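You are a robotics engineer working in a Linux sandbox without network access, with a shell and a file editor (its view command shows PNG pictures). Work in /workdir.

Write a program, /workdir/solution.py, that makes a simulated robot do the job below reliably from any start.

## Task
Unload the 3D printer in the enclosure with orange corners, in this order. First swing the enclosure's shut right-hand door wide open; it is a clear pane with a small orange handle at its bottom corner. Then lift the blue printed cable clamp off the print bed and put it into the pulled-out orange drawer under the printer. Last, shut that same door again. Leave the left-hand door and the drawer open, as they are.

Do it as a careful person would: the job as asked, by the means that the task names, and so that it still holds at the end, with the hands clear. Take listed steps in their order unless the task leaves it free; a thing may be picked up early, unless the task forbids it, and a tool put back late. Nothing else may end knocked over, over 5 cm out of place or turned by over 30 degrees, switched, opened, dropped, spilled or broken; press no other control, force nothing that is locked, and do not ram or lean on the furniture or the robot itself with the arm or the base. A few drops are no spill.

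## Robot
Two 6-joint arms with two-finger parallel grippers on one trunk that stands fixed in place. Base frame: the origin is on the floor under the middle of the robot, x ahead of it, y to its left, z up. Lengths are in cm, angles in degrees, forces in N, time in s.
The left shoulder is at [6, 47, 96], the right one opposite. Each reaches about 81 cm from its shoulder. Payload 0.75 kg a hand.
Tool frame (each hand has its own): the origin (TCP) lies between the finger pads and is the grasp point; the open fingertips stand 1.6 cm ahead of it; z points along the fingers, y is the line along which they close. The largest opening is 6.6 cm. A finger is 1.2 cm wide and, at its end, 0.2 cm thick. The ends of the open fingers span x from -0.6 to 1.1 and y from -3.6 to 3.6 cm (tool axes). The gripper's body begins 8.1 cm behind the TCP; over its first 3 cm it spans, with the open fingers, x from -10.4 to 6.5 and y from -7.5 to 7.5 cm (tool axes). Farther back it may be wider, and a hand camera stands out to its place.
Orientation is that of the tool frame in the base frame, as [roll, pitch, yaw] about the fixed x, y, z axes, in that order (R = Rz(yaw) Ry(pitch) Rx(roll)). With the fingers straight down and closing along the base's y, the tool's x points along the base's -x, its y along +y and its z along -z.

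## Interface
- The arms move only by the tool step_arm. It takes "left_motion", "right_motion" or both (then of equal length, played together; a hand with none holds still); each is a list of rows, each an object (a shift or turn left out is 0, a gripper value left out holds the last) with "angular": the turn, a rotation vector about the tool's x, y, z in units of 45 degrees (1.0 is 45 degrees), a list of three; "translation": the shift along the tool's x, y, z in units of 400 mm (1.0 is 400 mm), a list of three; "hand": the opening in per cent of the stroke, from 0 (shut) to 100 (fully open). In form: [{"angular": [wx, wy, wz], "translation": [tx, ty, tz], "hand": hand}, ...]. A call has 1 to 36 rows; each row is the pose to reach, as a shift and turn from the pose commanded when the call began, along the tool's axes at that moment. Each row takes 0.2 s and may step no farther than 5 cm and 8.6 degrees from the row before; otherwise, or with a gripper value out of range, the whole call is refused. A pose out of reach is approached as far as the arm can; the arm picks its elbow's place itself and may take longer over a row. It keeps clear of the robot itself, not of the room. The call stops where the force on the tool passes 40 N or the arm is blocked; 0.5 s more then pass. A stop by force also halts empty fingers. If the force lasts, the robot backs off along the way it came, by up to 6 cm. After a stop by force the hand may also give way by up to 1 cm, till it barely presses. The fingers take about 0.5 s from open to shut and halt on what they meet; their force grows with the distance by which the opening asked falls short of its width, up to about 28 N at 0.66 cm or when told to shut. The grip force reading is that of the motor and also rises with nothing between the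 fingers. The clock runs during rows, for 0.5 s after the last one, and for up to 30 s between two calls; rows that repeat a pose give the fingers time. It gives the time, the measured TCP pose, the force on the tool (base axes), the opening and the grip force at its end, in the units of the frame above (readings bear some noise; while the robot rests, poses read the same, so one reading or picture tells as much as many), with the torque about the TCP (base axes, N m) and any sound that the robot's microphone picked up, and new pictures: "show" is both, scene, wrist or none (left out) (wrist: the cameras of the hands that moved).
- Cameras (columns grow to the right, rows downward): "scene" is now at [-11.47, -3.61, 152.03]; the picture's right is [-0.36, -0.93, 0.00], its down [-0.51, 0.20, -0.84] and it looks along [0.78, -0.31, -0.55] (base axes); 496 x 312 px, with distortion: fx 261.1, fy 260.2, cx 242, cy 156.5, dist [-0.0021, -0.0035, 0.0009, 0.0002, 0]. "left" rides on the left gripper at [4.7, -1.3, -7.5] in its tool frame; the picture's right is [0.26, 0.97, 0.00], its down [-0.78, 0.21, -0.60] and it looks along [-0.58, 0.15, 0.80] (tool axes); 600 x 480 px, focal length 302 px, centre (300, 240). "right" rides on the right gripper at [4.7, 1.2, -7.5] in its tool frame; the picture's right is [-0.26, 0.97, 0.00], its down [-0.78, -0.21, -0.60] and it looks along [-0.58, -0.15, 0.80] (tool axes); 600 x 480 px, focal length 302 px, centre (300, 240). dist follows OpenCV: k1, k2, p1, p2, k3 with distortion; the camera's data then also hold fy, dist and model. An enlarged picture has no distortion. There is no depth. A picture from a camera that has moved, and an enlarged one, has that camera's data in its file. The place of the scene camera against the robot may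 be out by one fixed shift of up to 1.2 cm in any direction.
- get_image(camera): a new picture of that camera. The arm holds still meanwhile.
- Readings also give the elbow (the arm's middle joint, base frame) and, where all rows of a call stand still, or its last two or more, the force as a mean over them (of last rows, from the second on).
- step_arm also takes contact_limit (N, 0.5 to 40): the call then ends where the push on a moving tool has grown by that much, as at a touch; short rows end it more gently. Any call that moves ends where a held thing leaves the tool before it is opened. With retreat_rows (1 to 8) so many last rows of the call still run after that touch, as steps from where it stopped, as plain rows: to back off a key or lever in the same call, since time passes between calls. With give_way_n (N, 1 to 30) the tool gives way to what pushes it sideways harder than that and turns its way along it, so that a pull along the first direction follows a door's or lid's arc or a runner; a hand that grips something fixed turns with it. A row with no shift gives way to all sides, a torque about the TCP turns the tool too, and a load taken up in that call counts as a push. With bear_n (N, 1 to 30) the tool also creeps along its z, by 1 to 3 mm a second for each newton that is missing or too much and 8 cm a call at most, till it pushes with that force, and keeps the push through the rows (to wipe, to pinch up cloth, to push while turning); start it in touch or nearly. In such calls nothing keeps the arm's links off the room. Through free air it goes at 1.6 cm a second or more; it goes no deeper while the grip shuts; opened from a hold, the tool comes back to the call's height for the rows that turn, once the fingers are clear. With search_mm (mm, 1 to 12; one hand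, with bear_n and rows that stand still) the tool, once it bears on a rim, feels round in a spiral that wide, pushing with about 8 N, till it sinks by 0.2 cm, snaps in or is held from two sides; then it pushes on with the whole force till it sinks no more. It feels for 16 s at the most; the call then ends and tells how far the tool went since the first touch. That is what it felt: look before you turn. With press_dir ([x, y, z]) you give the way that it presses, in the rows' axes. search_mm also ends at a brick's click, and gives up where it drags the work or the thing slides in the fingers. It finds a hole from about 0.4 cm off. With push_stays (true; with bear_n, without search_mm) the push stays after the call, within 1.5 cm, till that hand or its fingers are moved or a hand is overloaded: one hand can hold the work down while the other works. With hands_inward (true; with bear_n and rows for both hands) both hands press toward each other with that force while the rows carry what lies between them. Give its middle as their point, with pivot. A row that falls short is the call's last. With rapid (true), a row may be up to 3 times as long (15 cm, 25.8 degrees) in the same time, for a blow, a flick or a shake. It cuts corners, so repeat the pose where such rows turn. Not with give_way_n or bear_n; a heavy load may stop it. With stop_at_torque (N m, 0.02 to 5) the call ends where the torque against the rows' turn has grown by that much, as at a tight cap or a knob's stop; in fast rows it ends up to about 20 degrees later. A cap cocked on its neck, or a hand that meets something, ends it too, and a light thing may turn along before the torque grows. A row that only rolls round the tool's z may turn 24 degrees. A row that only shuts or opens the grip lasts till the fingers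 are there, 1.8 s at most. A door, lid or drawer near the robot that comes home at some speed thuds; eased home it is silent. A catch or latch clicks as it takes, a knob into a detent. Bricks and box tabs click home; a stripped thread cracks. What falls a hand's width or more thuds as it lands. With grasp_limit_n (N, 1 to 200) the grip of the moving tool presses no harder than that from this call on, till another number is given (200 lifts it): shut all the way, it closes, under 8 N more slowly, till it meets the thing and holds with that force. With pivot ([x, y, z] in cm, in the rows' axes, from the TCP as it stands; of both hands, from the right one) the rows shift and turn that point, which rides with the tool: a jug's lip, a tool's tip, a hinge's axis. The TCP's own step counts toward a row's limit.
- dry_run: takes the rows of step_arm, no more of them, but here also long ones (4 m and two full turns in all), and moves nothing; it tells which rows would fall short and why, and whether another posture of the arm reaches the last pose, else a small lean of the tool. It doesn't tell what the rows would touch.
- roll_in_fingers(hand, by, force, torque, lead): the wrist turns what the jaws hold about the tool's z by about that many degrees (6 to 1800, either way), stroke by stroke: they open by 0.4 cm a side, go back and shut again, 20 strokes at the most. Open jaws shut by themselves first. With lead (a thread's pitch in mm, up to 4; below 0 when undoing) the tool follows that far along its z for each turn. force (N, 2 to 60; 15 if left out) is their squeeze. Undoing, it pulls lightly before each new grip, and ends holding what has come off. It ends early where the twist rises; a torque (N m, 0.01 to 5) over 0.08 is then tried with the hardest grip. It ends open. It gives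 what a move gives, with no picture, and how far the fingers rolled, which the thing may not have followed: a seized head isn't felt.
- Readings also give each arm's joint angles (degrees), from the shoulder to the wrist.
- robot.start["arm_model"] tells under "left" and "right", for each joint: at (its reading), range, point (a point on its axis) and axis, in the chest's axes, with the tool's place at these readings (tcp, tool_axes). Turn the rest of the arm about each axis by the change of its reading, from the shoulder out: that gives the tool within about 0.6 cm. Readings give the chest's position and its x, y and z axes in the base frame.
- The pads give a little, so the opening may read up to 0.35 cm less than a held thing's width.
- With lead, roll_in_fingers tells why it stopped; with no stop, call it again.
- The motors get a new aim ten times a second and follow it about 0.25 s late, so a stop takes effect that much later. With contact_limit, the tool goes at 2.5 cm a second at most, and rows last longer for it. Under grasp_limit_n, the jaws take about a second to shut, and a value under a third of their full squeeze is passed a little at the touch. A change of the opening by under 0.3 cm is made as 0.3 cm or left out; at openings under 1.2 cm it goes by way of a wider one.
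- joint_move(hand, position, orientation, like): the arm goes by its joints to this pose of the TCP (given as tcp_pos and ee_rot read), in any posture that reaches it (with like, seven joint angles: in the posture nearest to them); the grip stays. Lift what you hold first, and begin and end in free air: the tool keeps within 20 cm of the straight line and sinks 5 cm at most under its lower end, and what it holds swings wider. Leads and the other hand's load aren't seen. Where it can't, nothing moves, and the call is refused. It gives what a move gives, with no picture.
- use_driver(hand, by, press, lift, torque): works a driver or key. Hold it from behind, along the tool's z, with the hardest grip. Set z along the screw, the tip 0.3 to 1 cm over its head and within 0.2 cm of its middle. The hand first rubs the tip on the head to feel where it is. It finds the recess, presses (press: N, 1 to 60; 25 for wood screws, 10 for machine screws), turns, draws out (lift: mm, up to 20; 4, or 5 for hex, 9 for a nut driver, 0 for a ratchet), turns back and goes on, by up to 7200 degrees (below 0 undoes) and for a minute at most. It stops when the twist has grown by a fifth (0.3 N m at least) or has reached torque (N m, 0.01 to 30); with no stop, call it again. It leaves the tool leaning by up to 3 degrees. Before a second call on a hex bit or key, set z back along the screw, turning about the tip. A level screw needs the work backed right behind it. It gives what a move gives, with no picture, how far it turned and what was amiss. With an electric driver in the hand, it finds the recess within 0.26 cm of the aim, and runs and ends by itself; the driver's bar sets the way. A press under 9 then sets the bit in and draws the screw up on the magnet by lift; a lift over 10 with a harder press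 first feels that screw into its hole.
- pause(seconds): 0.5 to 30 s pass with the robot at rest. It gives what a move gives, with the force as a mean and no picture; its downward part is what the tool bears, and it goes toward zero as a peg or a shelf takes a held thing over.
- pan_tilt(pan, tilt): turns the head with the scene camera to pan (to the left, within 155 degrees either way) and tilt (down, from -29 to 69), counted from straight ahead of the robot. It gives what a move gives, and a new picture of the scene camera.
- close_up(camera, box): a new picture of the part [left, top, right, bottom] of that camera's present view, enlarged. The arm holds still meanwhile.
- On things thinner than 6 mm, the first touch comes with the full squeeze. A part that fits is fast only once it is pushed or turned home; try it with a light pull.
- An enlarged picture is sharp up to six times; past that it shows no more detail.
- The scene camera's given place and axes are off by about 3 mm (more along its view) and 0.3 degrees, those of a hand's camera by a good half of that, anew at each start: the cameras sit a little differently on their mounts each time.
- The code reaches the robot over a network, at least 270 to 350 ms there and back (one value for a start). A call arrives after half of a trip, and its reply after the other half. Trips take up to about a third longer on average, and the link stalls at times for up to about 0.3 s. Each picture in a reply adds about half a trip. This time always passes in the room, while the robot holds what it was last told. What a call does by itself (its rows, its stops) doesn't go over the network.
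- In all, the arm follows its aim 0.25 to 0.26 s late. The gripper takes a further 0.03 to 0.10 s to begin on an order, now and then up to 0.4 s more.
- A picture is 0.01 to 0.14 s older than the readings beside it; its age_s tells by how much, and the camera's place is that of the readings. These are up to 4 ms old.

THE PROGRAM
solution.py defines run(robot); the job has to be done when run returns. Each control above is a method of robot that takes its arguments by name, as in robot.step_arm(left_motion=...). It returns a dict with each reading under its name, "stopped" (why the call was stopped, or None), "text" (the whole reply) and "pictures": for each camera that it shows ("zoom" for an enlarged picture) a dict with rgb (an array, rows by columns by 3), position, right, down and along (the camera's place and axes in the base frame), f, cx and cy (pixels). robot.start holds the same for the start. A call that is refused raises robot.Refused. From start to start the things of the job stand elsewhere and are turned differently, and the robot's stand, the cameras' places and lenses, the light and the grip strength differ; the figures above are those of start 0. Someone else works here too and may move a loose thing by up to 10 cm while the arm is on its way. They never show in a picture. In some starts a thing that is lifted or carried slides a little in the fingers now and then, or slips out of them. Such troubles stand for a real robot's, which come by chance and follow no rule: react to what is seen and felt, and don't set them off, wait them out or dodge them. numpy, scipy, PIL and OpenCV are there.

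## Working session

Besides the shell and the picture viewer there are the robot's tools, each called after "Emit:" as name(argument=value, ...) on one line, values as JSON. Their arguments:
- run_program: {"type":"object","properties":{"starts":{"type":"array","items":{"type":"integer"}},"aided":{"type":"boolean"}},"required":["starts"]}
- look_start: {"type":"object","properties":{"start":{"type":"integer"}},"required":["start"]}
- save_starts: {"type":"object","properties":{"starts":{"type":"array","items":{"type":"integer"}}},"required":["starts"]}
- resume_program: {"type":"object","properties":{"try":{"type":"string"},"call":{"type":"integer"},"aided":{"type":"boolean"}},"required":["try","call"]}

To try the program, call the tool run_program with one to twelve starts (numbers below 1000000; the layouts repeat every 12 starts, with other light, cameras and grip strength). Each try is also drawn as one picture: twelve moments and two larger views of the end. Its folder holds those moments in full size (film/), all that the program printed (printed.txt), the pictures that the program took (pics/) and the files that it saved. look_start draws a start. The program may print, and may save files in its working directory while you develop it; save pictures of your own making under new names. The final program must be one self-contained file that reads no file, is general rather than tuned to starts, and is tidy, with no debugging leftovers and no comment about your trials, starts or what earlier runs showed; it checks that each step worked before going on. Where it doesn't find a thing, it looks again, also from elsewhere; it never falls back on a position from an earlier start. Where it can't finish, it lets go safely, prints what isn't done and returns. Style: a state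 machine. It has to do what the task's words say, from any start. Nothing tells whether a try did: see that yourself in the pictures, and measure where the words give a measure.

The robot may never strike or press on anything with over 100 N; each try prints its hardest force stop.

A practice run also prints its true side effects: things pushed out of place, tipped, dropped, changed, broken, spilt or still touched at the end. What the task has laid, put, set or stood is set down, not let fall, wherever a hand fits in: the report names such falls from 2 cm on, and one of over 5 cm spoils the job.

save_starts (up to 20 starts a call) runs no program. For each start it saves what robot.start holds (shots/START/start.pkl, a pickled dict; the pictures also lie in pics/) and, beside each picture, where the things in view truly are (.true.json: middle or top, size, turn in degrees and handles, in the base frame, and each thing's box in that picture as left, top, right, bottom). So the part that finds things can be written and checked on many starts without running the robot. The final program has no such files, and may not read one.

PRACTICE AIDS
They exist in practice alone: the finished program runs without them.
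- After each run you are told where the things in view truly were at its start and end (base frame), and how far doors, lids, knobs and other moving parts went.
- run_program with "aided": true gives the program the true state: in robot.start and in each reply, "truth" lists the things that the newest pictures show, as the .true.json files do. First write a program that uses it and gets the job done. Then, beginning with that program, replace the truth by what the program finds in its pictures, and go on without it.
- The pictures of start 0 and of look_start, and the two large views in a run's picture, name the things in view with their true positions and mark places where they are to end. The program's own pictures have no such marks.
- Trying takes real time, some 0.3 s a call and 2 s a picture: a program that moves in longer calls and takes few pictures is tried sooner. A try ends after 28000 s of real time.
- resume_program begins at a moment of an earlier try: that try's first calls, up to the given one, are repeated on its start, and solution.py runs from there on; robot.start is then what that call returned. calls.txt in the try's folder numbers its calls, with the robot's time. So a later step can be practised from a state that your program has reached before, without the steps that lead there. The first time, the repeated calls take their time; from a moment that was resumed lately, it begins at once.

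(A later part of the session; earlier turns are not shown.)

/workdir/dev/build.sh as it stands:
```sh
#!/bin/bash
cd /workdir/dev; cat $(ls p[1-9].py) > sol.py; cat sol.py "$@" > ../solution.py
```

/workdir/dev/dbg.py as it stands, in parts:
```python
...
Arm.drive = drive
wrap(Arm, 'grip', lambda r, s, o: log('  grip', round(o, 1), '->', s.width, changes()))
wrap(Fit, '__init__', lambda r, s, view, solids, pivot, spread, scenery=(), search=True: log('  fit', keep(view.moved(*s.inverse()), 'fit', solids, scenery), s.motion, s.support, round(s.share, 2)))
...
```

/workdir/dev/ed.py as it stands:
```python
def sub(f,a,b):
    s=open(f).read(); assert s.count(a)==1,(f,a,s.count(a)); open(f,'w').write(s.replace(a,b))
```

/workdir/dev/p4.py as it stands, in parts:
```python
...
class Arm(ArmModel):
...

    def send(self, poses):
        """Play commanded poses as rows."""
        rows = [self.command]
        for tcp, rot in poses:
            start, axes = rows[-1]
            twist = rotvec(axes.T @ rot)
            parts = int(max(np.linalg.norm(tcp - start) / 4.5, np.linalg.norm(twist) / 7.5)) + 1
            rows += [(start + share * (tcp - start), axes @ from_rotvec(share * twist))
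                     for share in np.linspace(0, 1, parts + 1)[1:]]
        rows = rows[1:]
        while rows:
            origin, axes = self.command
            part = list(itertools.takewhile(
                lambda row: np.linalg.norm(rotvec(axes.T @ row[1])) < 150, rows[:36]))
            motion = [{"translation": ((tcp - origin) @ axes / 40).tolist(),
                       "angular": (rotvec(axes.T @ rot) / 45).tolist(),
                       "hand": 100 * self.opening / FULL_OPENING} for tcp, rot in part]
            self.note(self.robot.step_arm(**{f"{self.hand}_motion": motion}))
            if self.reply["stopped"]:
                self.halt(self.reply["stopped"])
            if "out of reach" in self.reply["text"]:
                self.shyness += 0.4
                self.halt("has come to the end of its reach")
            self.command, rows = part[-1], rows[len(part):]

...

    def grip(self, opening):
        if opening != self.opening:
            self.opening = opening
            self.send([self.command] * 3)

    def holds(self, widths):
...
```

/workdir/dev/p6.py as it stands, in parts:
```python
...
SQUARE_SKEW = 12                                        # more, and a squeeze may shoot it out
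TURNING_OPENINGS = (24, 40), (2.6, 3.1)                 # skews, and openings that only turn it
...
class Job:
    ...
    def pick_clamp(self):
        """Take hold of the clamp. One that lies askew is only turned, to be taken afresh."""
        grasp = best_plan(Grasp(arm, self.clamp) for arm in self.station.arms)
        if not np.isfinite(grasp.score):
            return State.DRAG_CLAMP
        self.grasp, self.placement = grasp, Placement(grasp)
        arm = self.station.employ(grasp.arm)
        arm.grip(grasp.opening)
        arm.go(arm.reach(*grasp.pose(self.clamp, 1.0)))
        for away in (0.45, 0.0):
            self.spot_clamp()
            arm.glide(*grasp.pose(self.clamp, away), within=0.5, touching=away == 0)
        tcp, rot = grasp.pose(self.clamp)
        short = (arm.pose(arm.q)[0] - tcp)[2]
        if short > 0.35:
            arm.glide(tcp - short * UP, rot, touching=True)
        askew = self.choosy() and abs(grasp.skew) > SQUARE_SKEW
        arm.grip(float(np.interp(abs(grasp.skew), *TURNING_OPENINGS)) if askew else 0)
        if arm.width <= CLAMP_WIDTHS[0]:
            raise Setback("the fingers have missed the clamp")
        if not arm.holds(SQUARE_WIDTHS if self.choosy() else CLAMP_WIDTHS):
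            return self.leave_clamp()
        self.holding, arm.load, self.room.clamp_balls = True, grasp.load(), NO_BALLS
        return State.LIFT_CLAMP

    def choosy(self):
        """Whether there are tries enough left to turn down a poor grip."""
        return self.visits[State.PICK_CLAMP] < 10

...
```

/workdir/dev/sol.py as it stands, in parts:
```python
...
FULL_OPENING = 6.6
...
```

Emit:
run_program(starts=[343,344,350,352,353,355,356,365])

```text
start 343: the program ran to its end; ended at 378 s after 122 calls; force stops 0; side effects: none; picture: runs/060_start343/film.png
truly, at the start (base frame, cm): orange enclosure right door middle [49.4, 1.1, 114.6], turned to 0.0 degrees (shut 0.0, open 130.0); blue cable clamp middle [60.2, 11.7, 100.5], turned 26.0 degrees; orange tool drawer middle [45.3, 2.6, 84.0], slid to 13.0 (shut 0.0, open 16.0); orange enclosure left door middle [39.1, 37.4, 114.6], turned to 105.0 degrees (shut 0.0, open 130.0); orange enclosure printer dial middle [52.7, 18.4, 96.9], turned to -50.0 degrees (shut -50.0, open 50.0); orange enclosure printer stop key middle [52.1, 6.2, 95.8], slid to -0.0 (shut 0.0, open 0.2); orange enclosure printer start key middle [53.6, 6.2, 97.4], slid to -0.0 (shut 0.0, open 0.2); black enclosure left door middle [44.3, -41.1, 123.0], turned to 99.0 degrees (shut 0.0, open 130.0); hex key middle [41.0, 2.8, 83.3], turned -86.0 degrees; orange enclosure power button middle [49.0, 37.7, 97.9], slid to -0.0 (shut 0.0, open 0.3); stubby screwdriver middle [47.5, 2.8, 84.7], turned -95.0 degrees; black enclosure power button middle [53.6, -40.0, 102.6], slid to -0.0 (shut 0.0, open 0.3); textured steel sheet middle [65.2, 9.9, 99.5], turned -90.0 degrees; orange enclosure print bed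 middle [66.0, 9.9, 98.9], slid to -15.0 (shut -15.0, open 5.0); pink nozzle label middle [56.4, -37.4, 136.6], turned -90.0 degrees
truly, at the end (base frame, cm): orange enclosure right door middle [49.4, 1.1, 114.6], turned to -0.0 degrees (shut 0.0, open 130.0); blue cable clamp middle [43.2, 1.8, 84.3], turned 18.0 degrees; orange tool drawer middle [45.3, 2.6, 84.0], slid to 13.0 (shut 0.0, open 16.0); orange enclosure left door middle [39.1, 37.4, 114.6], turned to 105.0 degrees (shut 0.0, open 130.0); black enclosure left door middle [44.3, -41.1, 123.0], turned to 99.0 degrees (shut 0.0, open 130.0); orange enclosure power button middle [49.0, 37.7, 97.9], slid to -0.0 (shut 0.0, open 0.3); black enclosure power button middle [53.6, -40.0, 102.6], slid to -0.0 (shut 0.0, open 0.3); black enclosure printer dial middle [56.8, -59.8, 101.4], turned to -50.0 degrees (shut -50.0, open 50.0); pink nozzle label middle [56.4, -37.4, 136.6], turned -90.0 degrees
truly, parts that move: orange enclosure right door turns from 0 (shut) to 130 (open) degrees: 0 at the start, 0 to 127.7 on the way, -0 at the end; orange tool drawer slides from 0 (shut) to 160 (open) mm: 130 at the start, 130 to 130 on the way, 130 at the end; orange enclosure left door turns from 0 (shut) to 130 (open) degrees: 105 at the start, 105 to 105 on the way, 105 at the end; orange enclosure printer dial turns from -50 (shut) to 50 (open) degrees: -50 at the start, -50 to -50 on the way, -50 at the end; orange enclosure printer stop key slides from 0 (shut) to 2 (open) mm: -0 at the start, -0 to -0 on the way, -0 at the end; orange enclosure printer start key slides from 0 (shut) to 2 (open) mm: -0 at the start, -0 to -0 on the way, -0 at the end; black enclosure left door turns from 0 (shut) to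 130 (open) degrees: 99 at the start, 99 to 99 on the way, 99 at the end; orange enclosure power button slides from 0 (shut) to 3 (open) mm: -0 at the start, -0 to -0 on the way, -0 at the end
377 Done: the clamp is in the drawer and the door is shut.

start 344: the program ran to its end; ended at 322 s after 112 calls; force stops 0; side effects: none; picture: runs/060_start344/film.png
truly, at the start (base frame, cm): orange enclosure right door middle [44.4, -13.9, 114.6], turned to 0.0 degrees (shut 0.0, open 130.0); blue cable clamp middle [58.7, -0.5, 100.5], turned 58.0 degrees; orange tool drawer middle [40.3, -12.4, 84.0], slid to 13.0 (shut 0.0, open 16.0); orange enclosure left door middle [34.1, 22.4, 114.6], turned to 105.0 degrees (shut 0.0, open 130.0); black enclosure left door middle [39.3, -56.1, 123.0], turned to 99.0 degrees (shut 0.0, open 130.0); orange enclosure power button middle [44.0, 22.7, 97.9], slid to -0.0 (shut 0.0, open 0.3); black enclosure power button middle [48.6, -55.0, 102.6], slid to -0.0 (shut 0.0, open 0.3); hex key middle [36.0, -12.2, 83.3], turned -86.0 degrees; pink nozzle label middle [51.4, -52.4, 136.6], turned -90.0 degrees; stubby screwdriver middle [42.5, -12.2, 84.7], turned -95.0 degrees; orange enclosure printer dial middle [47.7, 3.4, 96.9], turned to -50.0 degrees (shut -50.0, open 50.0); textured steel sheet middle [60.2, -5.1, 99.5], turned -90.0 degrees; orange enclosure print bed middle [61.0, -5.1, 98.9], slid to -15.0 (shut -15.0, open 5.0); filament feed tube middle [70.3, -20.2, 129.8]; orange enclosure print head middle [70.8, -12.8, 125.2], slid to 7.8 (shut -11.0, open 11.0)
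truly, at the end (base frame, cm): orange enclosure right door middle [44.4, -13.9, 114.6], turned to -0.0 degrees (shut 0.0, open 130.0); blue cable clamp middle [38.1, -12.1, 84.0], turned 18.0 degrees; orange tool drawer middle [40.3, -12.4, 84.0], slid to 13.04 (shut 0.0, open 16.0); black enclosure left door middle [39.3, -56.1, 123.0], turned to 99.0 degrees (shut 0.0, open 130.0); orange enclosure left door middle [34.1, 22.4, 114.6], turned to 105.0 degrees (shut 0.0, open 130.0); black enclosure power button middle [48.6, -55.0, 102.6], slid to -0.0 (shut 0.0, open 0.3); orange enclosure power button middle [44.0, 22.7, 97.9], slid to -0.0 (shut 0.0, open 0.3); print spatula middle [52.3, -51.1, 85.2], turned -90.0 degrees
truly, parts that move: orange enclosure right door turns from 0 (shut) to 130 (open) degrees: 0 at the start, 0 to 130 on the way, -0 at the end; orange tool drawer slides from 0 (shut) to 160 (open) mm: 130 at the start, 130 to 130.4 on the way, 130.4 at the end; orange enclosure left door turns from 0 (shut) to 130 (open) degrees: 105 at the start, 105 to 105 on the way, 105 at the end; black enclosure left door turns from 0 (shut) to 130 (open) degrees: 99 at the start, 99 to 99 on the way, 99 at the end; orange enclosure power button slides from 0 (shut) to 3 (open) mm: -0 at the start, -0 to -0 on the way, -0 at the end; black enclosure power button slides from 0 (shut) to 3 (open) mm: -0 at the start, -0 to -0 on the way, -0 at the end; orange enclosure printer dial turns from -50 (shut) to 50 (open) degrees: -50 at the start, -50 to -50 on the way, -50 at the end; orange enclosure print bed slides from -150 (shut) to 50 (open) mm: -150 at the start, -150 to -150 on the way, -150 at the end
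321 Done: the clamp is in the drawer and the door is shut.

start 350: the program ran to its end; ended at 286 s after 98 calls; force stops 0; side effects: none; picture: runs/060_start350/film.png
truly, at the start (base frame, cm): orange enclosure right door middle [49.4, -8.9, 114.6], turned to 0.0 degrees (shut 0.0, open 130.0); blue cable clamp middle [58.0, 8.4, 100.5], turned -108.0 degrees; orange tool drawer middle [45.3, -7.4, 84.0], slid to 13.0 (shut 0.0, open 16.0); orange enclosure left door middle [39.1, 27.4, 114.6], turned to 105.0 degrees (shut 0.0, open 130.0); orange enclosure power button middle [49.0, 27.7, 97.9], slid to -0.0 (shut 0.0, open 0.3); black enclosure left door middle [44.3, -51.1, 123.0], turned to 99.0 degrees (shut 0.0, open 130.0); hex key middle [41.0, -7.2, 83.3], turned -86.0 degrees; black enclosure power button middle [53.6, -50.0, 102.6], slid to -0.0 (shut 0.0, open 0.3); stubby screwdriver middle [47.5, -7.2, 84.7], turned -95.0 degrees; pink nozzle label middle [56.4, -47.4, 136.6], turned -90.0 degrees; orange enclosure printer dial middle [52.7, 8.4, 96.9], turned to -50.0 degrees (shut -50.0, open 50.0)
truly, at the end (base frame, cm): orange enclosure right door middle [49.4, -8.9, 114.6], turned to -0.0 degrees (shut 0.0, open 130.0); blue cable clamp middle [43.1, -6.4, 84.0], turned -157.0 degrees; orange tool drawer middle [45.2, -7.4, 84.0], slid to 13.17 (shut 0.0, open 16.0); black enclosure left door middle [44.3, -51.1, 123.0], turned to 99.0 degrees (shut 0.0, open 130.0); orange enclosure left door middle [39.1, 27.4, 114.6], turned to 105.0 degrees (shut 0.0, open 130.0); black enclosure power button middle [53.6, -50.0, 102.6], slid to -0.0 (shut 0.0, open 0.3); orange enclosure power button middle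 [49.0, 27.7, 97.9], slid to -0.0 (shut 0.0, open 0.3); pink nozzle label middle [56.4, -47.4, 136.6], turned -90.0 degrees; black enclosure printer dial middle [56.8, -69.8, 101.4], turned to -50.0 degrees (shut -50.0, open 50.0)
truly, parts that move: orange enclosure right door turns from 0 (shut) to 130 (open) degrees: 0 at the start, 0 to 127 on the way, -0 at the end; orange tool drawer slides from 0 (shut) to 160 (open) mm: 130 at the start, 130 to 131.7 on the way, 131.7 at the end; orange enclosure left door turns from 0 (shut) to 130 (open) degrees: 105 at the start, 105 to 105 on the way, 105 at the end; orange enclosure power button slides from 0 (shut) to 3 (open) mm: -0 at the start, -0 to -0 on the way, -0 at the end; black enclosure left door turns from 0 (shut) to 130 (open) degrees: 99 at the start, 99 to 99 on the way, 99 at the end; black enclosure power button slides from 0 (shut) to 3 (open) mm: -0 at the start, -0 to -0 on the way, -0 at the end; orange enclosure printer dial turns from -50 (shut) to 50 (open) degrees: -50 at the start, -50 to -50 on the way, -50 at the end; black enclosure printer dial turns from -50 (shut) to 50 (open) degrees: -50 at the start, -50 to -50 on the way, -50 at the end
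286 Done: the clamp is in the drawer and the door is shut.

start 352: the program ran to its end; ended at 240 s after 87 calls; force stops 0; side effects: none; picture: runs/060_start352/film.png
truly, at the start (base frame, cm): orange enclosure right door middle [44.4, 16.1, 114.6], turned to 0.0 degrees (shut 0.0, open 130.0); blue cable clamp middle [61.5, 33.4, 100.5], turned -154.0 degrees; orange tool drawer middle [40.3, 17.6, 84.0], slid to 13.0 (shut 0.0, open 16.0); orange enclosure left door middle [34.1, 52.4, 114.6], turned to 105.0 degrees (shut 0.0, open 130.0); black enclosure left door middle [39.3, -26.1, 123.0], turned to 99.0 degrees (shut 0.0, open 130.0); black enclosure right door middle [49.0, -62.0, 123.0], turned to 0.0 degrees (shut 0.0, open 130.0); orange enclosure printer dial middle [47.7, 33.4, 96.9], turned to -50.0 degrees (shut -50.0, open 50.0); black enclosure printer dial middle [51.9, -44.8, 101.4], turned to -50.0 degrees (shut -50.0, open 50.0); orange enclosure power button middle [44.0, 52.7, 97.9], slid to -0.0 (shut 0.0, open 0.3); black enclosure printer stop key middle [51.3, -57.0, 100.3], slid to -0.0 (shut 0.0, open 0.2); black enclosure printer start key middle [52.8, -57.0, 101.9], slid to -0.0 (shut 0.0, open 0.2); black enclosure power button middle [48.6, -25.0, 102.6], slid to -0.0 (shut 0.0, open 0.3); textured steel sheet middle [60.2, 24.9, 99.5], turned -90.0 degrees; orange enclosure print bed middle [61.0, 24.9, 98.9], slid to -15.0 (shut -15.0, open 5.0); pink nozzle label middle [51.4, -22.4, 136.6], turned -90.0 degrees; stubby screwdriver middle [42.5, 17.8, 84.7], turned -95.0 degrees
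truly, at the end (base frame, cm): orange enclosure right door middle [44.4, 16.1, 114.6], turned to 0.0 degrees (shut 0.0, open 130.0); blue cable clamp middle [38.6, 21.2, 84.0], turned -24.0 degrees; orange tool drawer middle [40.3, 17.6, 84.0], slid to 13.0 (shut 0.0, open 16.0); orange enclosure left door middle [34.1, 52.4, 114.6], turned to 105.0 degrees (shut 0.0, open 130.0); orange enclosure power button middle [44.0, 52.7, 97.9], slid to -0.0 (shut 0.0, open 0.3); black enclosure left door middle [39.3, -26.1, 123.0], turned to 99.0 degrees (shut 0.0, open 130.0); black enclosure printer dial middle [51.9, -44.8, 101.4], turned to -50.0 degrees (shut -50.0, open 50.0); black enclosure right door middle [49.0, -62.0, 123.0], turned to 0.0 degrees (shut 0.0, open 130.0); orange enclosure printer dial middle [47.7, 33.4, 96.9], turned to -50.0 degrees (shut -50.0, open 50.0); black enclosure printer stop key middle [51.3, -57.0, 100.3], slid to -0.0 (shut 0.0, open 0.2); black enclosure printer start key middle [52.8, -57.0, 101.9], slid to -0.0 (shut 0.0, open 0.2); black enclosure power button middle [48.6, -25.0, 102.6], slid to -0.0 (shut 0.0, open 0.3); hex key middle [36.0, 17.8, 83.3], turned -86.0 degrees
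truly, parts that move: orange enclosure right door turns from 0 (shut) to 130 (open) degrees: 0 at the start, 0 to 129.5 on the way, 0 at the end; orange tool drawer slides from 0 (shut) to 160 (open) mm: 130 at the start, 130 to 130 on the way, 130 at the end; orange enclosure left door turns from 0 (shut) to 130 (open) degrees: 105 at the start, 105 to 105 on the way, 105 at the end; black enclosure left door turns from 0 (shut) to 130 (open) degrees: 99 at the start, 99 to 99 on the way, 99 at the end; black enclosure right door turns from 0 (shut) to 130 (open) degrees: 0 at the start, 0 to 0 on the way, 0 at the end; orange enclosure printer dial turns from -50 (shut) to 50 (open) degrees: -50 at the start, -50 to -50 on the way, -50 at the end; black enclosure printer dial turns from -50 (shut) to 50 (open) degrees: -50 at the start, -50 to -50 on the way, -50 at the end; orange enclosure power button slides from 0 (shut) to 3 (open) mm: -0 at the start, -0 to -0 on the way, -0 at the end
239 Done: the clamp is in the drawer and the door is shut.

start 353: the program ran to its end; ended at 279 s after 98 calls; force stops 0; side effects: none; picture: runs/060_start353/film.png
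truly, at the start (base frame, cm): orange enclosure right door middle [49.4, -8.9, 114.6], turned to 0.0 degrees (shut 0.0, open 130.0); blue cable clamp middle [55.9, 6.4, 100.5], turned -127.0 degrees; orange tool drawer middle [45.3, -7.4, 84.0], slid to 13.0 (shut 0.0, open 16.0); orange enclosure left door middle [39.1, 27.4, 114.6], turned to 105.0 degrees (shut 0.0, open 130.0); orange enclosure power button middle [49.0, 27.7, 97.9], slid to -0.0 (shut 0.0, open 0.3); hex key middle [41.0, -7.2, 83.3], turned -86.0 degrees; black enclosure left door middle [44.3, -51.1, 123.0], turned to 99.0 degrees (shut 0.0, open 130.0); stubby screwdriver middle [47.5, -7.2, 84.7], turned -95.0 degrees; orange enclosure printer dial middle [52.7, 8.4, 96.9], turned to -50.0 degrees (shut -50.0, open 50.0); black enclosure power button middle [53.6, -50.0, 102.6], slid to -0.0 (shut 0.0, open 0.3); textured steel sheet middle [65.2, -0.1, 99.5], turned -90.0 degrees; orange enclosure print bed middle [66.0, -0.1, 98.9], slid to -15.0 (shut -15.0, open 5.0); pink nozzle label middle [56.4, -47.4, 136.6], turned -90.0 degrees
truly, at the end (base frame, cm): orange enclosure right door middle [49.4, -8.9, 114.6], turned to 0.0 degrees (shut 0.0, open 130.0); blue cable clamp middle [43.3, -7.3, 84.0], turned -155.0 degrees; orange tool drawer middle [45.3, -7.4, 84.0], slid to 13.0 (shut 0.0, open 16.0); black enclosure left door middle [44.3, -51.1, 123.0], turned to 99.0 degrees (shut 0.0, open 130.0); orange enclosure left door middle [39.1, 27.4, 114.6], turned to 105.0 degrees (shut 0.0, open 130.0); black enclosure power button middle [53.6, -50.0, 102.6], slid to -0.0 (shut 0.0, open 0.3); orange enclosure power button middle [49.0, 27.7, 97.9], slid to -0.0 (shut 0.0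, open 0.3); pink nozzle label middle [56.4, -47.4, 136.6], turned -90.0 degrees; black enclosure printer dial middle [56.8, -69.8, 101.4], turned to -50.0 degrees (shut -50.0, open 50.0)
truly, parts that move: orange enclosure right door turns from 0 (shut) to 130 (open) degrees: 0 at the start, 0 to 127.6 on the way, 0 at the end; orange tool drawer slides from 0 (shut) to 160 (open) mm: 130 at the start, 130 to 130 on the way, 130 at the end; orange enclosure left door turns from 0 (shut) to 130 (open) degrees: 105 at the start, 105 to 105 on the way, 105 at the end; orange enclosure power button slides from 0 (shut) to 3 (open) mm: -0 at the start, -0 to -0 on the way, -0 at the end; black enclosure left door turns from 0 (shut) to 130 (open) degrees: 99 at the start, 99 to 99 on the way, 99 at the end; orange enclosure printer dial turns from -50 (shut) to 50 (open) degrees: -50 at the start, -50 to -50 on the way, -50 at the end; black enclosure power button slides from 0 (shut) to 3 (open) mm: -0 at the start, -0 to -0 on the way, -0 at the end; orange enclosure print bed slides from -150 (shut) to 50 (open) mm: -150 at the start, -150 to -150 on the way, -150 at the end
278 Done: the clamp is in the drawer and the door is shut.

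start 355: the program ran to its end; ended at 311 s after 103 calls; force stops 1, the hardest at 40 N; side effects: none; picture: runs/060_start355/film.png
truly, at the start (base frame, cm): orange enclosure right door middle [49.4, 1.1, 114.6], turned to 0.0 degrees (shut 0.0, open 130.0); blue cable clamp middle [60.2, 11.7, 100.5], turned 26.0 degrees; orange tool drawer middle [45.3, 2.6, 84.0], slid to 13.0 (shut 0.0, open 16.0); orange enclosure left door middle [39.1, 37.4, 114.6], turned to 105.0 degrees (shut 0.0, open 130.0); orange enclosure printer dial middle [52.7, 18.4, 96.9], turned to -50.0 degrees (shut -50.0, open 50.0); orange enclosure printer stop key middle [52.1, 6.2, 95.8], slid to -0.0 (shut 0.0, open 0.2); orange enclosure printer start key middle [53.6, 6.2, 97.4], slid to -0.0 (shut 0.0, open 0.2); black enclosure left door middle [44.3, -41.1, 123.0], turned to 99.0 degrees (shut 0.0, open 130.0); hex key middle [41.0, 2.8, 83.3], turned -86.0 degrees; orange enclosure power button middle [49.0, 37.7, 97.9], slid to -0.0 (shut 0.0, open 0.3); stubby screwdriver middle [47.5, 2.8, 84.7], turned -95.0 degrees; black enclosure power button middle [53.6, -40.0, 102.6], slid to -0.0 (shut 0.0, open 0.3); textured steel sheet middle [65.2, 9.9, 99.5], turned -90.0 degrees; orange enclosure print bed middle [66.0, 9.9, 98.9], slid to -15.0 (shut -15.0, open 5.0); pink nozzle label middle [56.4, -37.4, 136.6], turned -90.0 degrees
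truly, at the end (base frame, cm): orange enclosure right door middle [49.4, 1.1, 114.6], turned to -0.0 degrees (shut 0.0, open 130.0); blue cable clamp middle [43.2, 2.5, 84.0], turned 17.0 degrees; orange tool drawer middle [45.3, 2.6, 84.0], slid to 13.07 (shut 0.0, open 16.0); orange enclosure left door middle [39.1, 37.4, 114.6], turned to 105.0 degrees (shut 0.0, open 130.0); black enclosure left door middle [44.3, -41.1, 123.0], turned to 99.0 degrees (shut 0.0, open 130.0); orange enclosure power button middle [49.0, 37.7, 97.9], slid to -0.0 (shut 0.0, open 0.3); black enclosure power button middle [53.6, -40.0, 102.6], slid to -0.0 (shut 0.0, open 0.3); black enclosure printer dial middle [56.8, -59.8, 101.4], turned to -50.0 degrees (shut -50.0, open 50.0); pink nozzle label middle [56.4, -37.4, 136.6], turned -90.0 degrees; black enclosure printer stop key middle [56.3, -72.0, 100.3], slid to -0.0 (shut 0.0, open 0.2)
truly, parts that move: orange enclosure right door turns from 0 (shut) to 130 (open) degrees: 0 at the start, 0 to 126.6 on the way, -0 at the end; orange tool drawer slides from 0 (shut) to 160 (open) mm: 130 at the start, 130 to 130.7 on the way, 130.7 at the end; orange enclosure left door turns from 0 (shut) to 130 (open) degrees: 105 at the start, 105 to 105 on the way, 105 at the end; orange enclosure printer dial turns from -50 (shut) to 50 (open) degrees: -50 at the start, -50 to -50 on the way, -50 at the end; orange enclosure printer stop key slides from 0 (shut) to 2 (open) mm: -0 at the start, -0 to -0 on the way, -0 at the end; orange enclosure printer start key slides from 0 (shut) to 2 (open) mm: -0 at the start, -0 to -0 on the way, -0 at the end; black enclosure left door turns from 0 (shut) to 130 (open) degrees: 99 at the start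, 99 to 99 on the way, 99 at the end; orange enclosure power button slides from 0 (shut) to 3 (open) mm: -0 at the start, -0 to -0 on the way, -0 at the end
310 Done: the clamp is in the drawer and the door is shut.

start 356: the program ran to its end; ended at 357 s after 117 calls; force stops 0; side effects: none; picture: runs/060_start356/film.png
truly, at the start (base frame, cm): orange enclosure right door middle [44.4, -13.9, 114.6], turned to 0.0 degrees (shut 0.0, open 130.0); blue cable clamp middle [58.7, -0.5, 100.5], turned 58.0 degrees; orange tool drawer middle [40.3, -12.4, 84.0], slid to 13.0 (shut 0.0, open 16.0); orange enclosure left door middle [34.1, 22.4, 114.6], turned to 105.0 degrees (shut 0.0, open 130.0); black enclosure left door middle [39.3, -56.1, 123.0], turned to 99.0 degrees (shut 0.0, open 130.0); orange enclosure power button middle [44.0, 22.7, 97.9], slid to -0.0 (shut 0.0, open 0.3); black enclosure power button middle [48.6, -55.0, 102.6], slid to -0.0 (shut 0.0, open 0.3); hex key middle [36.0, -12.2, 83.3], turned -86.0 degrees; pink nozzle label middle [51.4, -52.4, 136.6], turned -90.0 degrees; stubby screwdriver middle [42.5, -12.2, 84.7], turned -95.0 degrees; orange enclosure printer dial middle [47.7, 3.4, 96.9], turned to -50.0 degrees (shut -50.0, open 50.0); textured steel sheet middle [60.2, -5.1, 99.5], turned -90.0 degrees; orange enclosure print bed middle [61.0, -5.1, 98.9], slid to -15.0 (shut -15.0, open 5.0); filament feed tube middle [70.3, -20.2, 129.8]; orange enclosure print head middle [70.8, -12.8, 125.2], slid to 7.8 (shut -11.0, open 11.0)
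truly, at the end (base frame, cm): orange enclosure right door middle [44.4, -13.9, 114.6], turned to 0.0 degrees (shut 0.0, open 130.0); blue cable clamp middle [38.2, -12.1, 84.0], turned 18.0 degrees; orange tool drawer middle [40.3, -12.4, 84.0], slid to 13.01 (shut 0.0, open 16.0); black enclosure left door middle [39.3, -56.1, 123.0], turned to 99.0 degrees (shut 0.0, open 130.0); orange enclosure left door middle [34.1, 22.4, 114.6], turned to 105.0 degrees (shut 0.0, open 130.0); black enclosure power button middle [48.6, -55.0, 102.6], slid to -0.0 (shut 0.0, open 0.3); orange enclosure power button middle [44.0, 22.7, 97.9], slid to -0.0 (shut 0.0, open 0.3); black enclosure printer dial middle [51.8, -74.8, 101.4], turned to -50.0 degrees (shut -50.0, open 50.0); print spatula middle [52.3, -51.1, 85.2], turned -90.0 degrees; yellow pliers middle [60.0, -51.4, 92.1], turned -90.0 degrees
truly, parts that move: orange enclosure right door turns from 0 (shut) to 130 (open) degrees: 0 at the start, 0 to 130 on the way, 0 at the end; orange tool drawer slides from 0 (shut) to 160 (open) mm: 130 at the start, 130 to 130.1 on the way, 130.1 at the end; orange enclosure left door turns from 0 (shut) to 130 (open) degrees: 105 at the start, 105 to 105 on the way, 105 at the end; black enclosure left door turns from 0 (shut) to 130 (open) degrees: 99 at the start, 99 to 99 on the way, 99 at the end; orange enclosure power button slides from 0 (shut) to 3 (open) mm: -0 at the start, -0 to -0 on the way, -0 at the end; black enclosure power button slides from 0 (shut) to 3 (open) mm: -0 at the start, -0 to -0 on the way, -0 at the end; orange enclosure printer dial turns from -50 (shut) to 50 (open) degrees: -50 at the start, -50 to -50 on the way, -50 at the end; orange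 enclosure print bed slides from -150 (shut) to 50 (open) mm: -150 at the start, -150 to -150 on the way, -150 at the end
356 Done: the clamp is in the drawer and the door is shut.

start 365: the program ran to its end; ended at 390 s after 150 calls; force stops 11, the hardest at 40 N; side effects: none; picture: runs/060_start365/film.png
truly, at the start (base frame, cm): orange enclosure right door middle [49.4, -8.9, 114.6], turned to 0.0 degrees (shut 0.0, open 130.0); blue cable clamp middle [55.9, 6.4, 100.5], turned -127.0 degrees; orange tool drawer middle [45.3, -7.4, 84.0], slid to 13.0 (shut 0.0, open 16.0); orange enclosure left door middle [39.1, 27.4, 114.6], turned to 105.0 degrees (shut 0.0, open 130.0); orange enclosure power button middle [49.0, 27.7, 97.9], slid to -0.0 (shut 0.0, open 0.3); black enclosure left door middle [44.3, -51.1, 123.0], turned to 99.0 degrees (shut 0.0, open 130.0); hex key middle [41.0, -7.2, 83.3], turned -86.0 degrees; stubby screwdriver middle [47.5, -7.2, 84.7], turned -95.0 degrees; orange enclosure printer dial middle [52.7, 8.4, 96.9], turned to -50.0 degrees (shut -50.0, open 50.0); black enclosure power button middle [53.6, -50.0, 102.6], slid to -0.0 (shut 0.0, open 0.3); pink nozzle label middle [56.4, -47.4, 136.6], turned -90.0 degrees; textured steel sheet middle [65.2, -0.1, 99.5], turned -90.0 degrees
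truly, at the end (base frame, cm): orange enclosure right door middle [49.4, -8.9, 114.6], turned to -0.0 degrees (shut 0.0, open 130.0); blue cable clamp middle [43.0, -4.2, 84.0], turned -26.0 degrees; orange tool drawer middle [45.3, -7.4, 84.0], slid to 13.0 (shut 0.0, open 16.0); black enclosure left door middle [44.3, -51.1, 123.0], turned to 99.0 degrees (shut 0.0, open 130.0); orange enclosure left door middle [39.1, 27.4, 114.6], turned to 105.2 degrees (shut 0.0, open 130.0); black enclosure power button middle [53.6, -50.0, 102.6], slid to -0.0 (shut 0.0, open 0.3); orange enclosure power button middle [49.0, 27.7, 97.9], slid to -0.0 (shut 0.0, open 0.3); black enclosure printer dial middle [56.9, -69.8, 101.4], turned to -50.0 degrees (shut -50.0, open 50.0)
truly, parts that move: orange enclosure right door turns from 0 (shut) to 130 (open) degrees: 0 at the start, 0 to 128.3 on the way, -0 at the end; orange tool drawer slides from 0 (shut) to 160 (open) mm: 130 at the start, 130 to 130 on the way, 130 at the end; orange enclosure left door turns from 0 (shut) to 130 (open) degrees: 105 at the start, 105 to 105.2 on the way, 105.2 at the end; orange enclosure power button slides from 0 (shut) to 3 (open) mm: -0 at the start, -0 to -0 on the way, -0 at the end; black enclosure left door turns from 0 (shut) to 130 (open) degrees: 99 at the start, 99 to 99 on the way, 99 at the end; orange enclosure printer dial turns from -50 (shut) to 50 (open) degrees: -50 at the start, -50 to -50 on the way, -50 at the end; black enclosure power button slides from 0 (shut) to 3 (open) mm: -0 at the start, -0 to -0 on the way, -0 at the end; black enclosure printer dial turns from -50 (shut) to 50 (open) degrees: -50 at the start, -50 to -50 on the way, -50 at the end
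117 Setback in PICK_CLAMP: the clamp is no longer where it was
390 Done: the clamp is in the drawer and the door is shut.
```

```bash
cd /workdir; python dev/c15.py | grep '^060' | sort -s -k1,1
```

```text
060_start343 op 2.9 skew 32 dip 50 w 2.92 dx 1.6 dy 0.6 turn 29
060_start343 op 3.1 skew 40 dip 40 w 3.08 dx 2.1 dy -0.3 turn 31
060_start344 op 2.6 skew 24 dip 40 w 2.58 dx 0.8 dy 0.7 turn 24
060_start344 op 3.1 skew 48 dip 40 w 3.08 dx 1.9 dy 0.7 turn 30
060_start350 op 2.6 skew 16 dip 36 w 2.59 dx 0.6 dy 0.4 turn 16
060_start353 op 2.7 skew 28 dip 44 w 2.7 dx 2.1 dy 1.1 turn 38
060_start355 op 3.1 skew 40 dip 40 w 3.12 dx 2.2 dy 0.4 turn 41
060_start356 op 2.7 skew 28 dip 40 w 2.69 dx 1.0 dy 1.3 turn 41
060_start356 op 3.1 skew 48 dip 40 w 3.09 dx 1.3 dy 0.7 turn 24
060_start365 op 2.6 skew 16 dip 30 w 2.58 dx -0.2 dy -0.0 turn 11
060_start365 op 2.6 skew 20 dip 22 w 2.52 dx 0.8 dy 0.2 turn 18
060_start365 op 3.1 skew 48 dip 32 w 3.09 dx 0.9 dy 0.6 turn 30
```

```bash
cd /workdir; grep -E -B1 -A1 'STOP' runs/060_start365/log.txt | grep -v '^--' | cut -c1-150 | head -50; grep -E '== |grasp|drag|PRINT|  clamp ' runs/060_start365/log.txt | awk '$1>95 && $1<320' | grep -v 'score -inf' | cut -c1-120; grep -B1 -A1 STOP runs/060_start355/log.txt | cut -c1-150
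```

```text
  195   grip 6.6 -> 6.6 
  197 STOP stopped in row 4 (right hand): the force on the tool passed its limit at 40 N (the readings are from after the stop); the commanded pose is
  197   r p=[11.16 21.4   9.23] miss=[ 1.71  0.8  -3.59] e=30 up=0 trim=[0. 0. 0.] F=[13. 15.  6.] w=6.6 
  198 STOP stopped in row 5 (right hand): the force on the tool passed its limit at 40 N (the readings are from after the stop); the commanded pose is
  198   r p=[10.86 21.    9.43] miss=[ 1.4   0.4  -3.39] e=30 up=0 trim=[0. 0. 0.] F=[-6. -8. -1.] w=6.6 
  200 STOP stopped in row 4 (right hand): the force on the tool passed its limit at 40 N (the readings are from after the stop); the commanded pose is
  200   r p=[10.67 21.03  9.72] miss=[ 1.22  0.43 -3.11] e=33 up=0 trim=[0. 0. 0.] F=[-13. -14.  -3.] w=6.6 
  202 STOP stopped in row 6 (right hand): the force on the tool passed its limit at 40 N (the readings are from after the stop); the commanded pose is
  202   r p=[10.01 20.77 11.38] miss=[ 0.56  0.17 -1.45] e=33 up=0 trim=[0. 0. 0.] F=[-14. -14.  -3.] w=6.6 
  203 STOP stopped in row 4 (right hand): the force on the tool passed its limit at 40 N (the readings are from after the stop); the commanded pose is
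  203   r p=[ 9.85 21.02 11.13] miss=[ 0.4   0.42 -1.69] e=34 up=0 trim=[0. 0. 0.] F=[ 9. 11.  6.] w=6.6 
  276   sticks False 0.72 0.80 0.74 0.66 0.60 63
  278 STOP stopped in row 5 (right hand): the force on the tool passed its limit at 40 N (the readings are from after the stop); the commanded pose is
  278   r p=[11.49 20.88  8.77] miss=[ 1.61  0.71 -4.03] e=28 up=0 trim=[0. 0. 0.] F=[ 9. 10.  3.] w=2.38 
  280 STOP stopped in row 7 (right hand): the force on the tool passed its limit at 40 N (the readings are from after the stop); the commanded pose is
  280   r p=[10.79 20.4  10.48] miss=[ 0.91  0.23 -2.32] e=30 up=0 trim=[0. 0. 0.] F=[12. 14.  7.] w=2.38 
  282 STOP stopped in row 4 (right hand): the force on the tool passed its limit at 40 N (the readings are from after the stop); the commanded pose is
  282   r p=[10.59 20.31 10.21] miss=[ 0.71  0.14 -2.59] e=32 up=0 trim=[0. 0. 0.] F=[13. 14.  7.] w=2.38 
  283 STOP stopped in row 5 (right hand): the force on the tool passed its limit at 40 N (the readings are from after the stop); the commanded pose is
  283   r p=[10.09 20.27 11.44] miss=[ 0.21  0.1  -1.35] e=32 up=0 trim=[0. 0. 0.] F=[-6. -6. -2.] w=2.38 
  286   r p=[ 9.8  20.21 15.03] miss=[-0.08  0.04  2.23] e=26 up=0 trim=[-0.    0.02 -0.66] F=[-5. -8. -5.] w=2.38 
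  288 STOP stopped in row 4 (right hand): the force on the tool passed its limit at 40 N (the readings are from after the stop); the commanded pose is
  288   r p=[ 9.96 20.37 12.74] miss=[ 0.08  0.2  -0.06] e=31 up=0 trim=[0. 0. 0.] F=[-2. -4. -2.] w=2.38 
  290 STOP stopped in row 5 (right hand): the force on the tool passed its limit at 40 N (the readings are from after the stop); the commanded pose is
  290   r p=[ 9.88 20.33 12.17] miss=[-0.    0.16 -0.63] e=32 up=0 trim=[0. 0. 0.] F=[7. 8. 4.] w=2.38 
   99 == FIND_CLAMP 
   99   clamp [  6.14  26.24   6.5  140.  ] -> [  6.39  26.15   6.5  142.48] overlap 0.86 -> 0.93 
   99 == PICK_CLAMP 
   99   grasp left score 0.6 skew 28 dip 42
  117   clamp [  6.39  26.15   6.5  142.48] -> [  6.43  26.12   6.61 142.5 ] overlap 0.05 -> 0.06 
  117 PRINT Setback in PICK_CLAMP: the clamp is no longer where it was
  117 == RECOVER 
  131 == FIND_CLAMP 
  131   clamp [ 12.53  21.5    6.5  140.  ] -> [ 12.75  21.41   6.51 141.48] overlap 0.86 -> 0.93 
  131 == PICK_CLAMP 
  131   grasp left score -1.1 skew 20 dip 22
  131   grasp right score -2.3 skew 48 dip 20
  148   clamp [ 12.75  21.41   6.51 141.48] -> [ 12.71  21.47   6.43 139.51] overlap 0.84 -> 0.90 
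  151   clamp [ 12.71  21.47   6.43 139.51] -> [ 12.65  21.49   6.46 138.97] overlap 0.86 -> 0.85 
  159 == FIND_CLAMP 
  172   clamp [ 13.16  21.74   6.5  160.  ] -> [ 13.52  21.63   6.51 159.09] overlap 0.79 -> 0.87 
  172 == PICK_CLAMP 
  172   grasp right score -0.7 skew 48 dip 32
  187   clamp [ 13.52  21.63   6.51 159.09] -> [ 13.59  21.43   6.68 158.97] overlap 0.79 -> 0.87 
  189   clamp [ 13.59  21.43   6.68 158.97] -> [ 13.63  21.45   6.72 158.63] overlap 0.89 -> 0.90 
  206 == FIND_CLAMP 
  216   clamp [14.   22.33  6.5  10.  ] -> [14.46 22.27  6.51  8.71] overlap 0.76 -> 0.85 
  216 == PICK_CLAMP 
  216   grasp right score -0.3 skew 16 dip 30
  231   clamp [14.46 22.27  6.51  8.71] -> [14.24 22.05  6.8   6.63] overlap 0.70 -> 0.74 
  234   clamp [14.24 22.05  6.8   6.63] -> [13.94 21.91  6.92  7.06] overlap 0.76 -> 0.76 
  246 == FIND_CLAMP 
  254   clamp [13.94 22.24  6.5  20.  ] -> [14.25 22.24  6.51 19.34] overlap 0.82 -> 0.88 
  254 == PICK_CLAMP 
  254   grasp right score 0.3 skew 4 dip 32
  269   clamp [14.25 22.24  6.51 19.34] -> [14.28 22.05  6.7  19.93] overlap 0.68 -> 0.73 
  272   clamp [14.28 22.05  6.7  19.93] -> [14.33 22.05  6.69 20.15] overlap 0.74 -> 0.73 
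  276 == LIFT_CLAMP 
  291 == STOW_CLAMP 
  309 == FIND_CLAMP 
  318   clamp [-6.58 15.53 -9.9  60.  ] -> [-6.74 15.37 -9.9  63.51] overlap 0.76 -> 0.77 
  318 == SWING_BACK 
  297 SOUND ['heard: click'] {'heard': 'click'}
  297 STOP stopped in row 5 (right hand): the force on the tool passed its limit at 40 N (the readings are from after the stop); the commanded pose is
  297   r p=[-2.75 19.34  3.95] miss=[-1.09  0.5  -0.46] e=52 up=1 trim=[0. 0. 0.] F=[-0. -1. -1.] w=0.0 T7.0
```

```bash
cd /workdir/dev; cat > e72.py <<'E'
from ed import sub
sub('p4.py','''    def send(self, poses):
        """Play commanded poses as rows."""
        rows = [self.command]
''','''    def send(self, poses, first_openings=()):
        """Play commanded poses as rows."""
        openings = itertools.chain(first_openings, itertools.repeat(self.opening))
        rows = [self.command]
''')
sub('p4.py','''                       "hand": 100 * self.opening / FULL_OPENING} for tcp, rot in part]
''','''                       "hand": 100 * next(openings) / FULL_OPENING} for tcp, rot in part]
''')
sub('p4.py','''    def grip(self, opening):
        if opening != self.opening:
            self.opening = opening
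            self.send([self.command] * 3)
''','''    def grip(self, opening, slowly=False):
        if opening != self.opening:
            steps = int(abs(opening - self.opening) / 0.32) if slowly else 0
            ramp, self.opening = np.linspace(self.opening, opening, steps + 1)[1:], opening
            self.send([self.command] * (steps + 3), ramp.tolist())
''')
sub('p6.py','''        askew = self.choosy() and abs(grasp.skew) > SQUARE_SKEW
        arm.grip(float(np.interp(abs(grasp.skew), *TURNING_OPENINGS)) if askew else 0)
''','''        arm.grip(float(np.interp(abs(grasp.skew), *TURNING_OPENINGS)), slowly=True)
        if abs(grasp.skew) <= SQUARE_SKEW or not self.choosy():
            arm.grip(0)
''')
E
python e72.py; sed -i "s/wrap(Arm, 'grip', lambda r, s, o: /wrap(Arm, 'grip', lambda r, s, o, slowly=False: /" dbg.py; ./build.sh dbg.py
```

```text
(no output)
```

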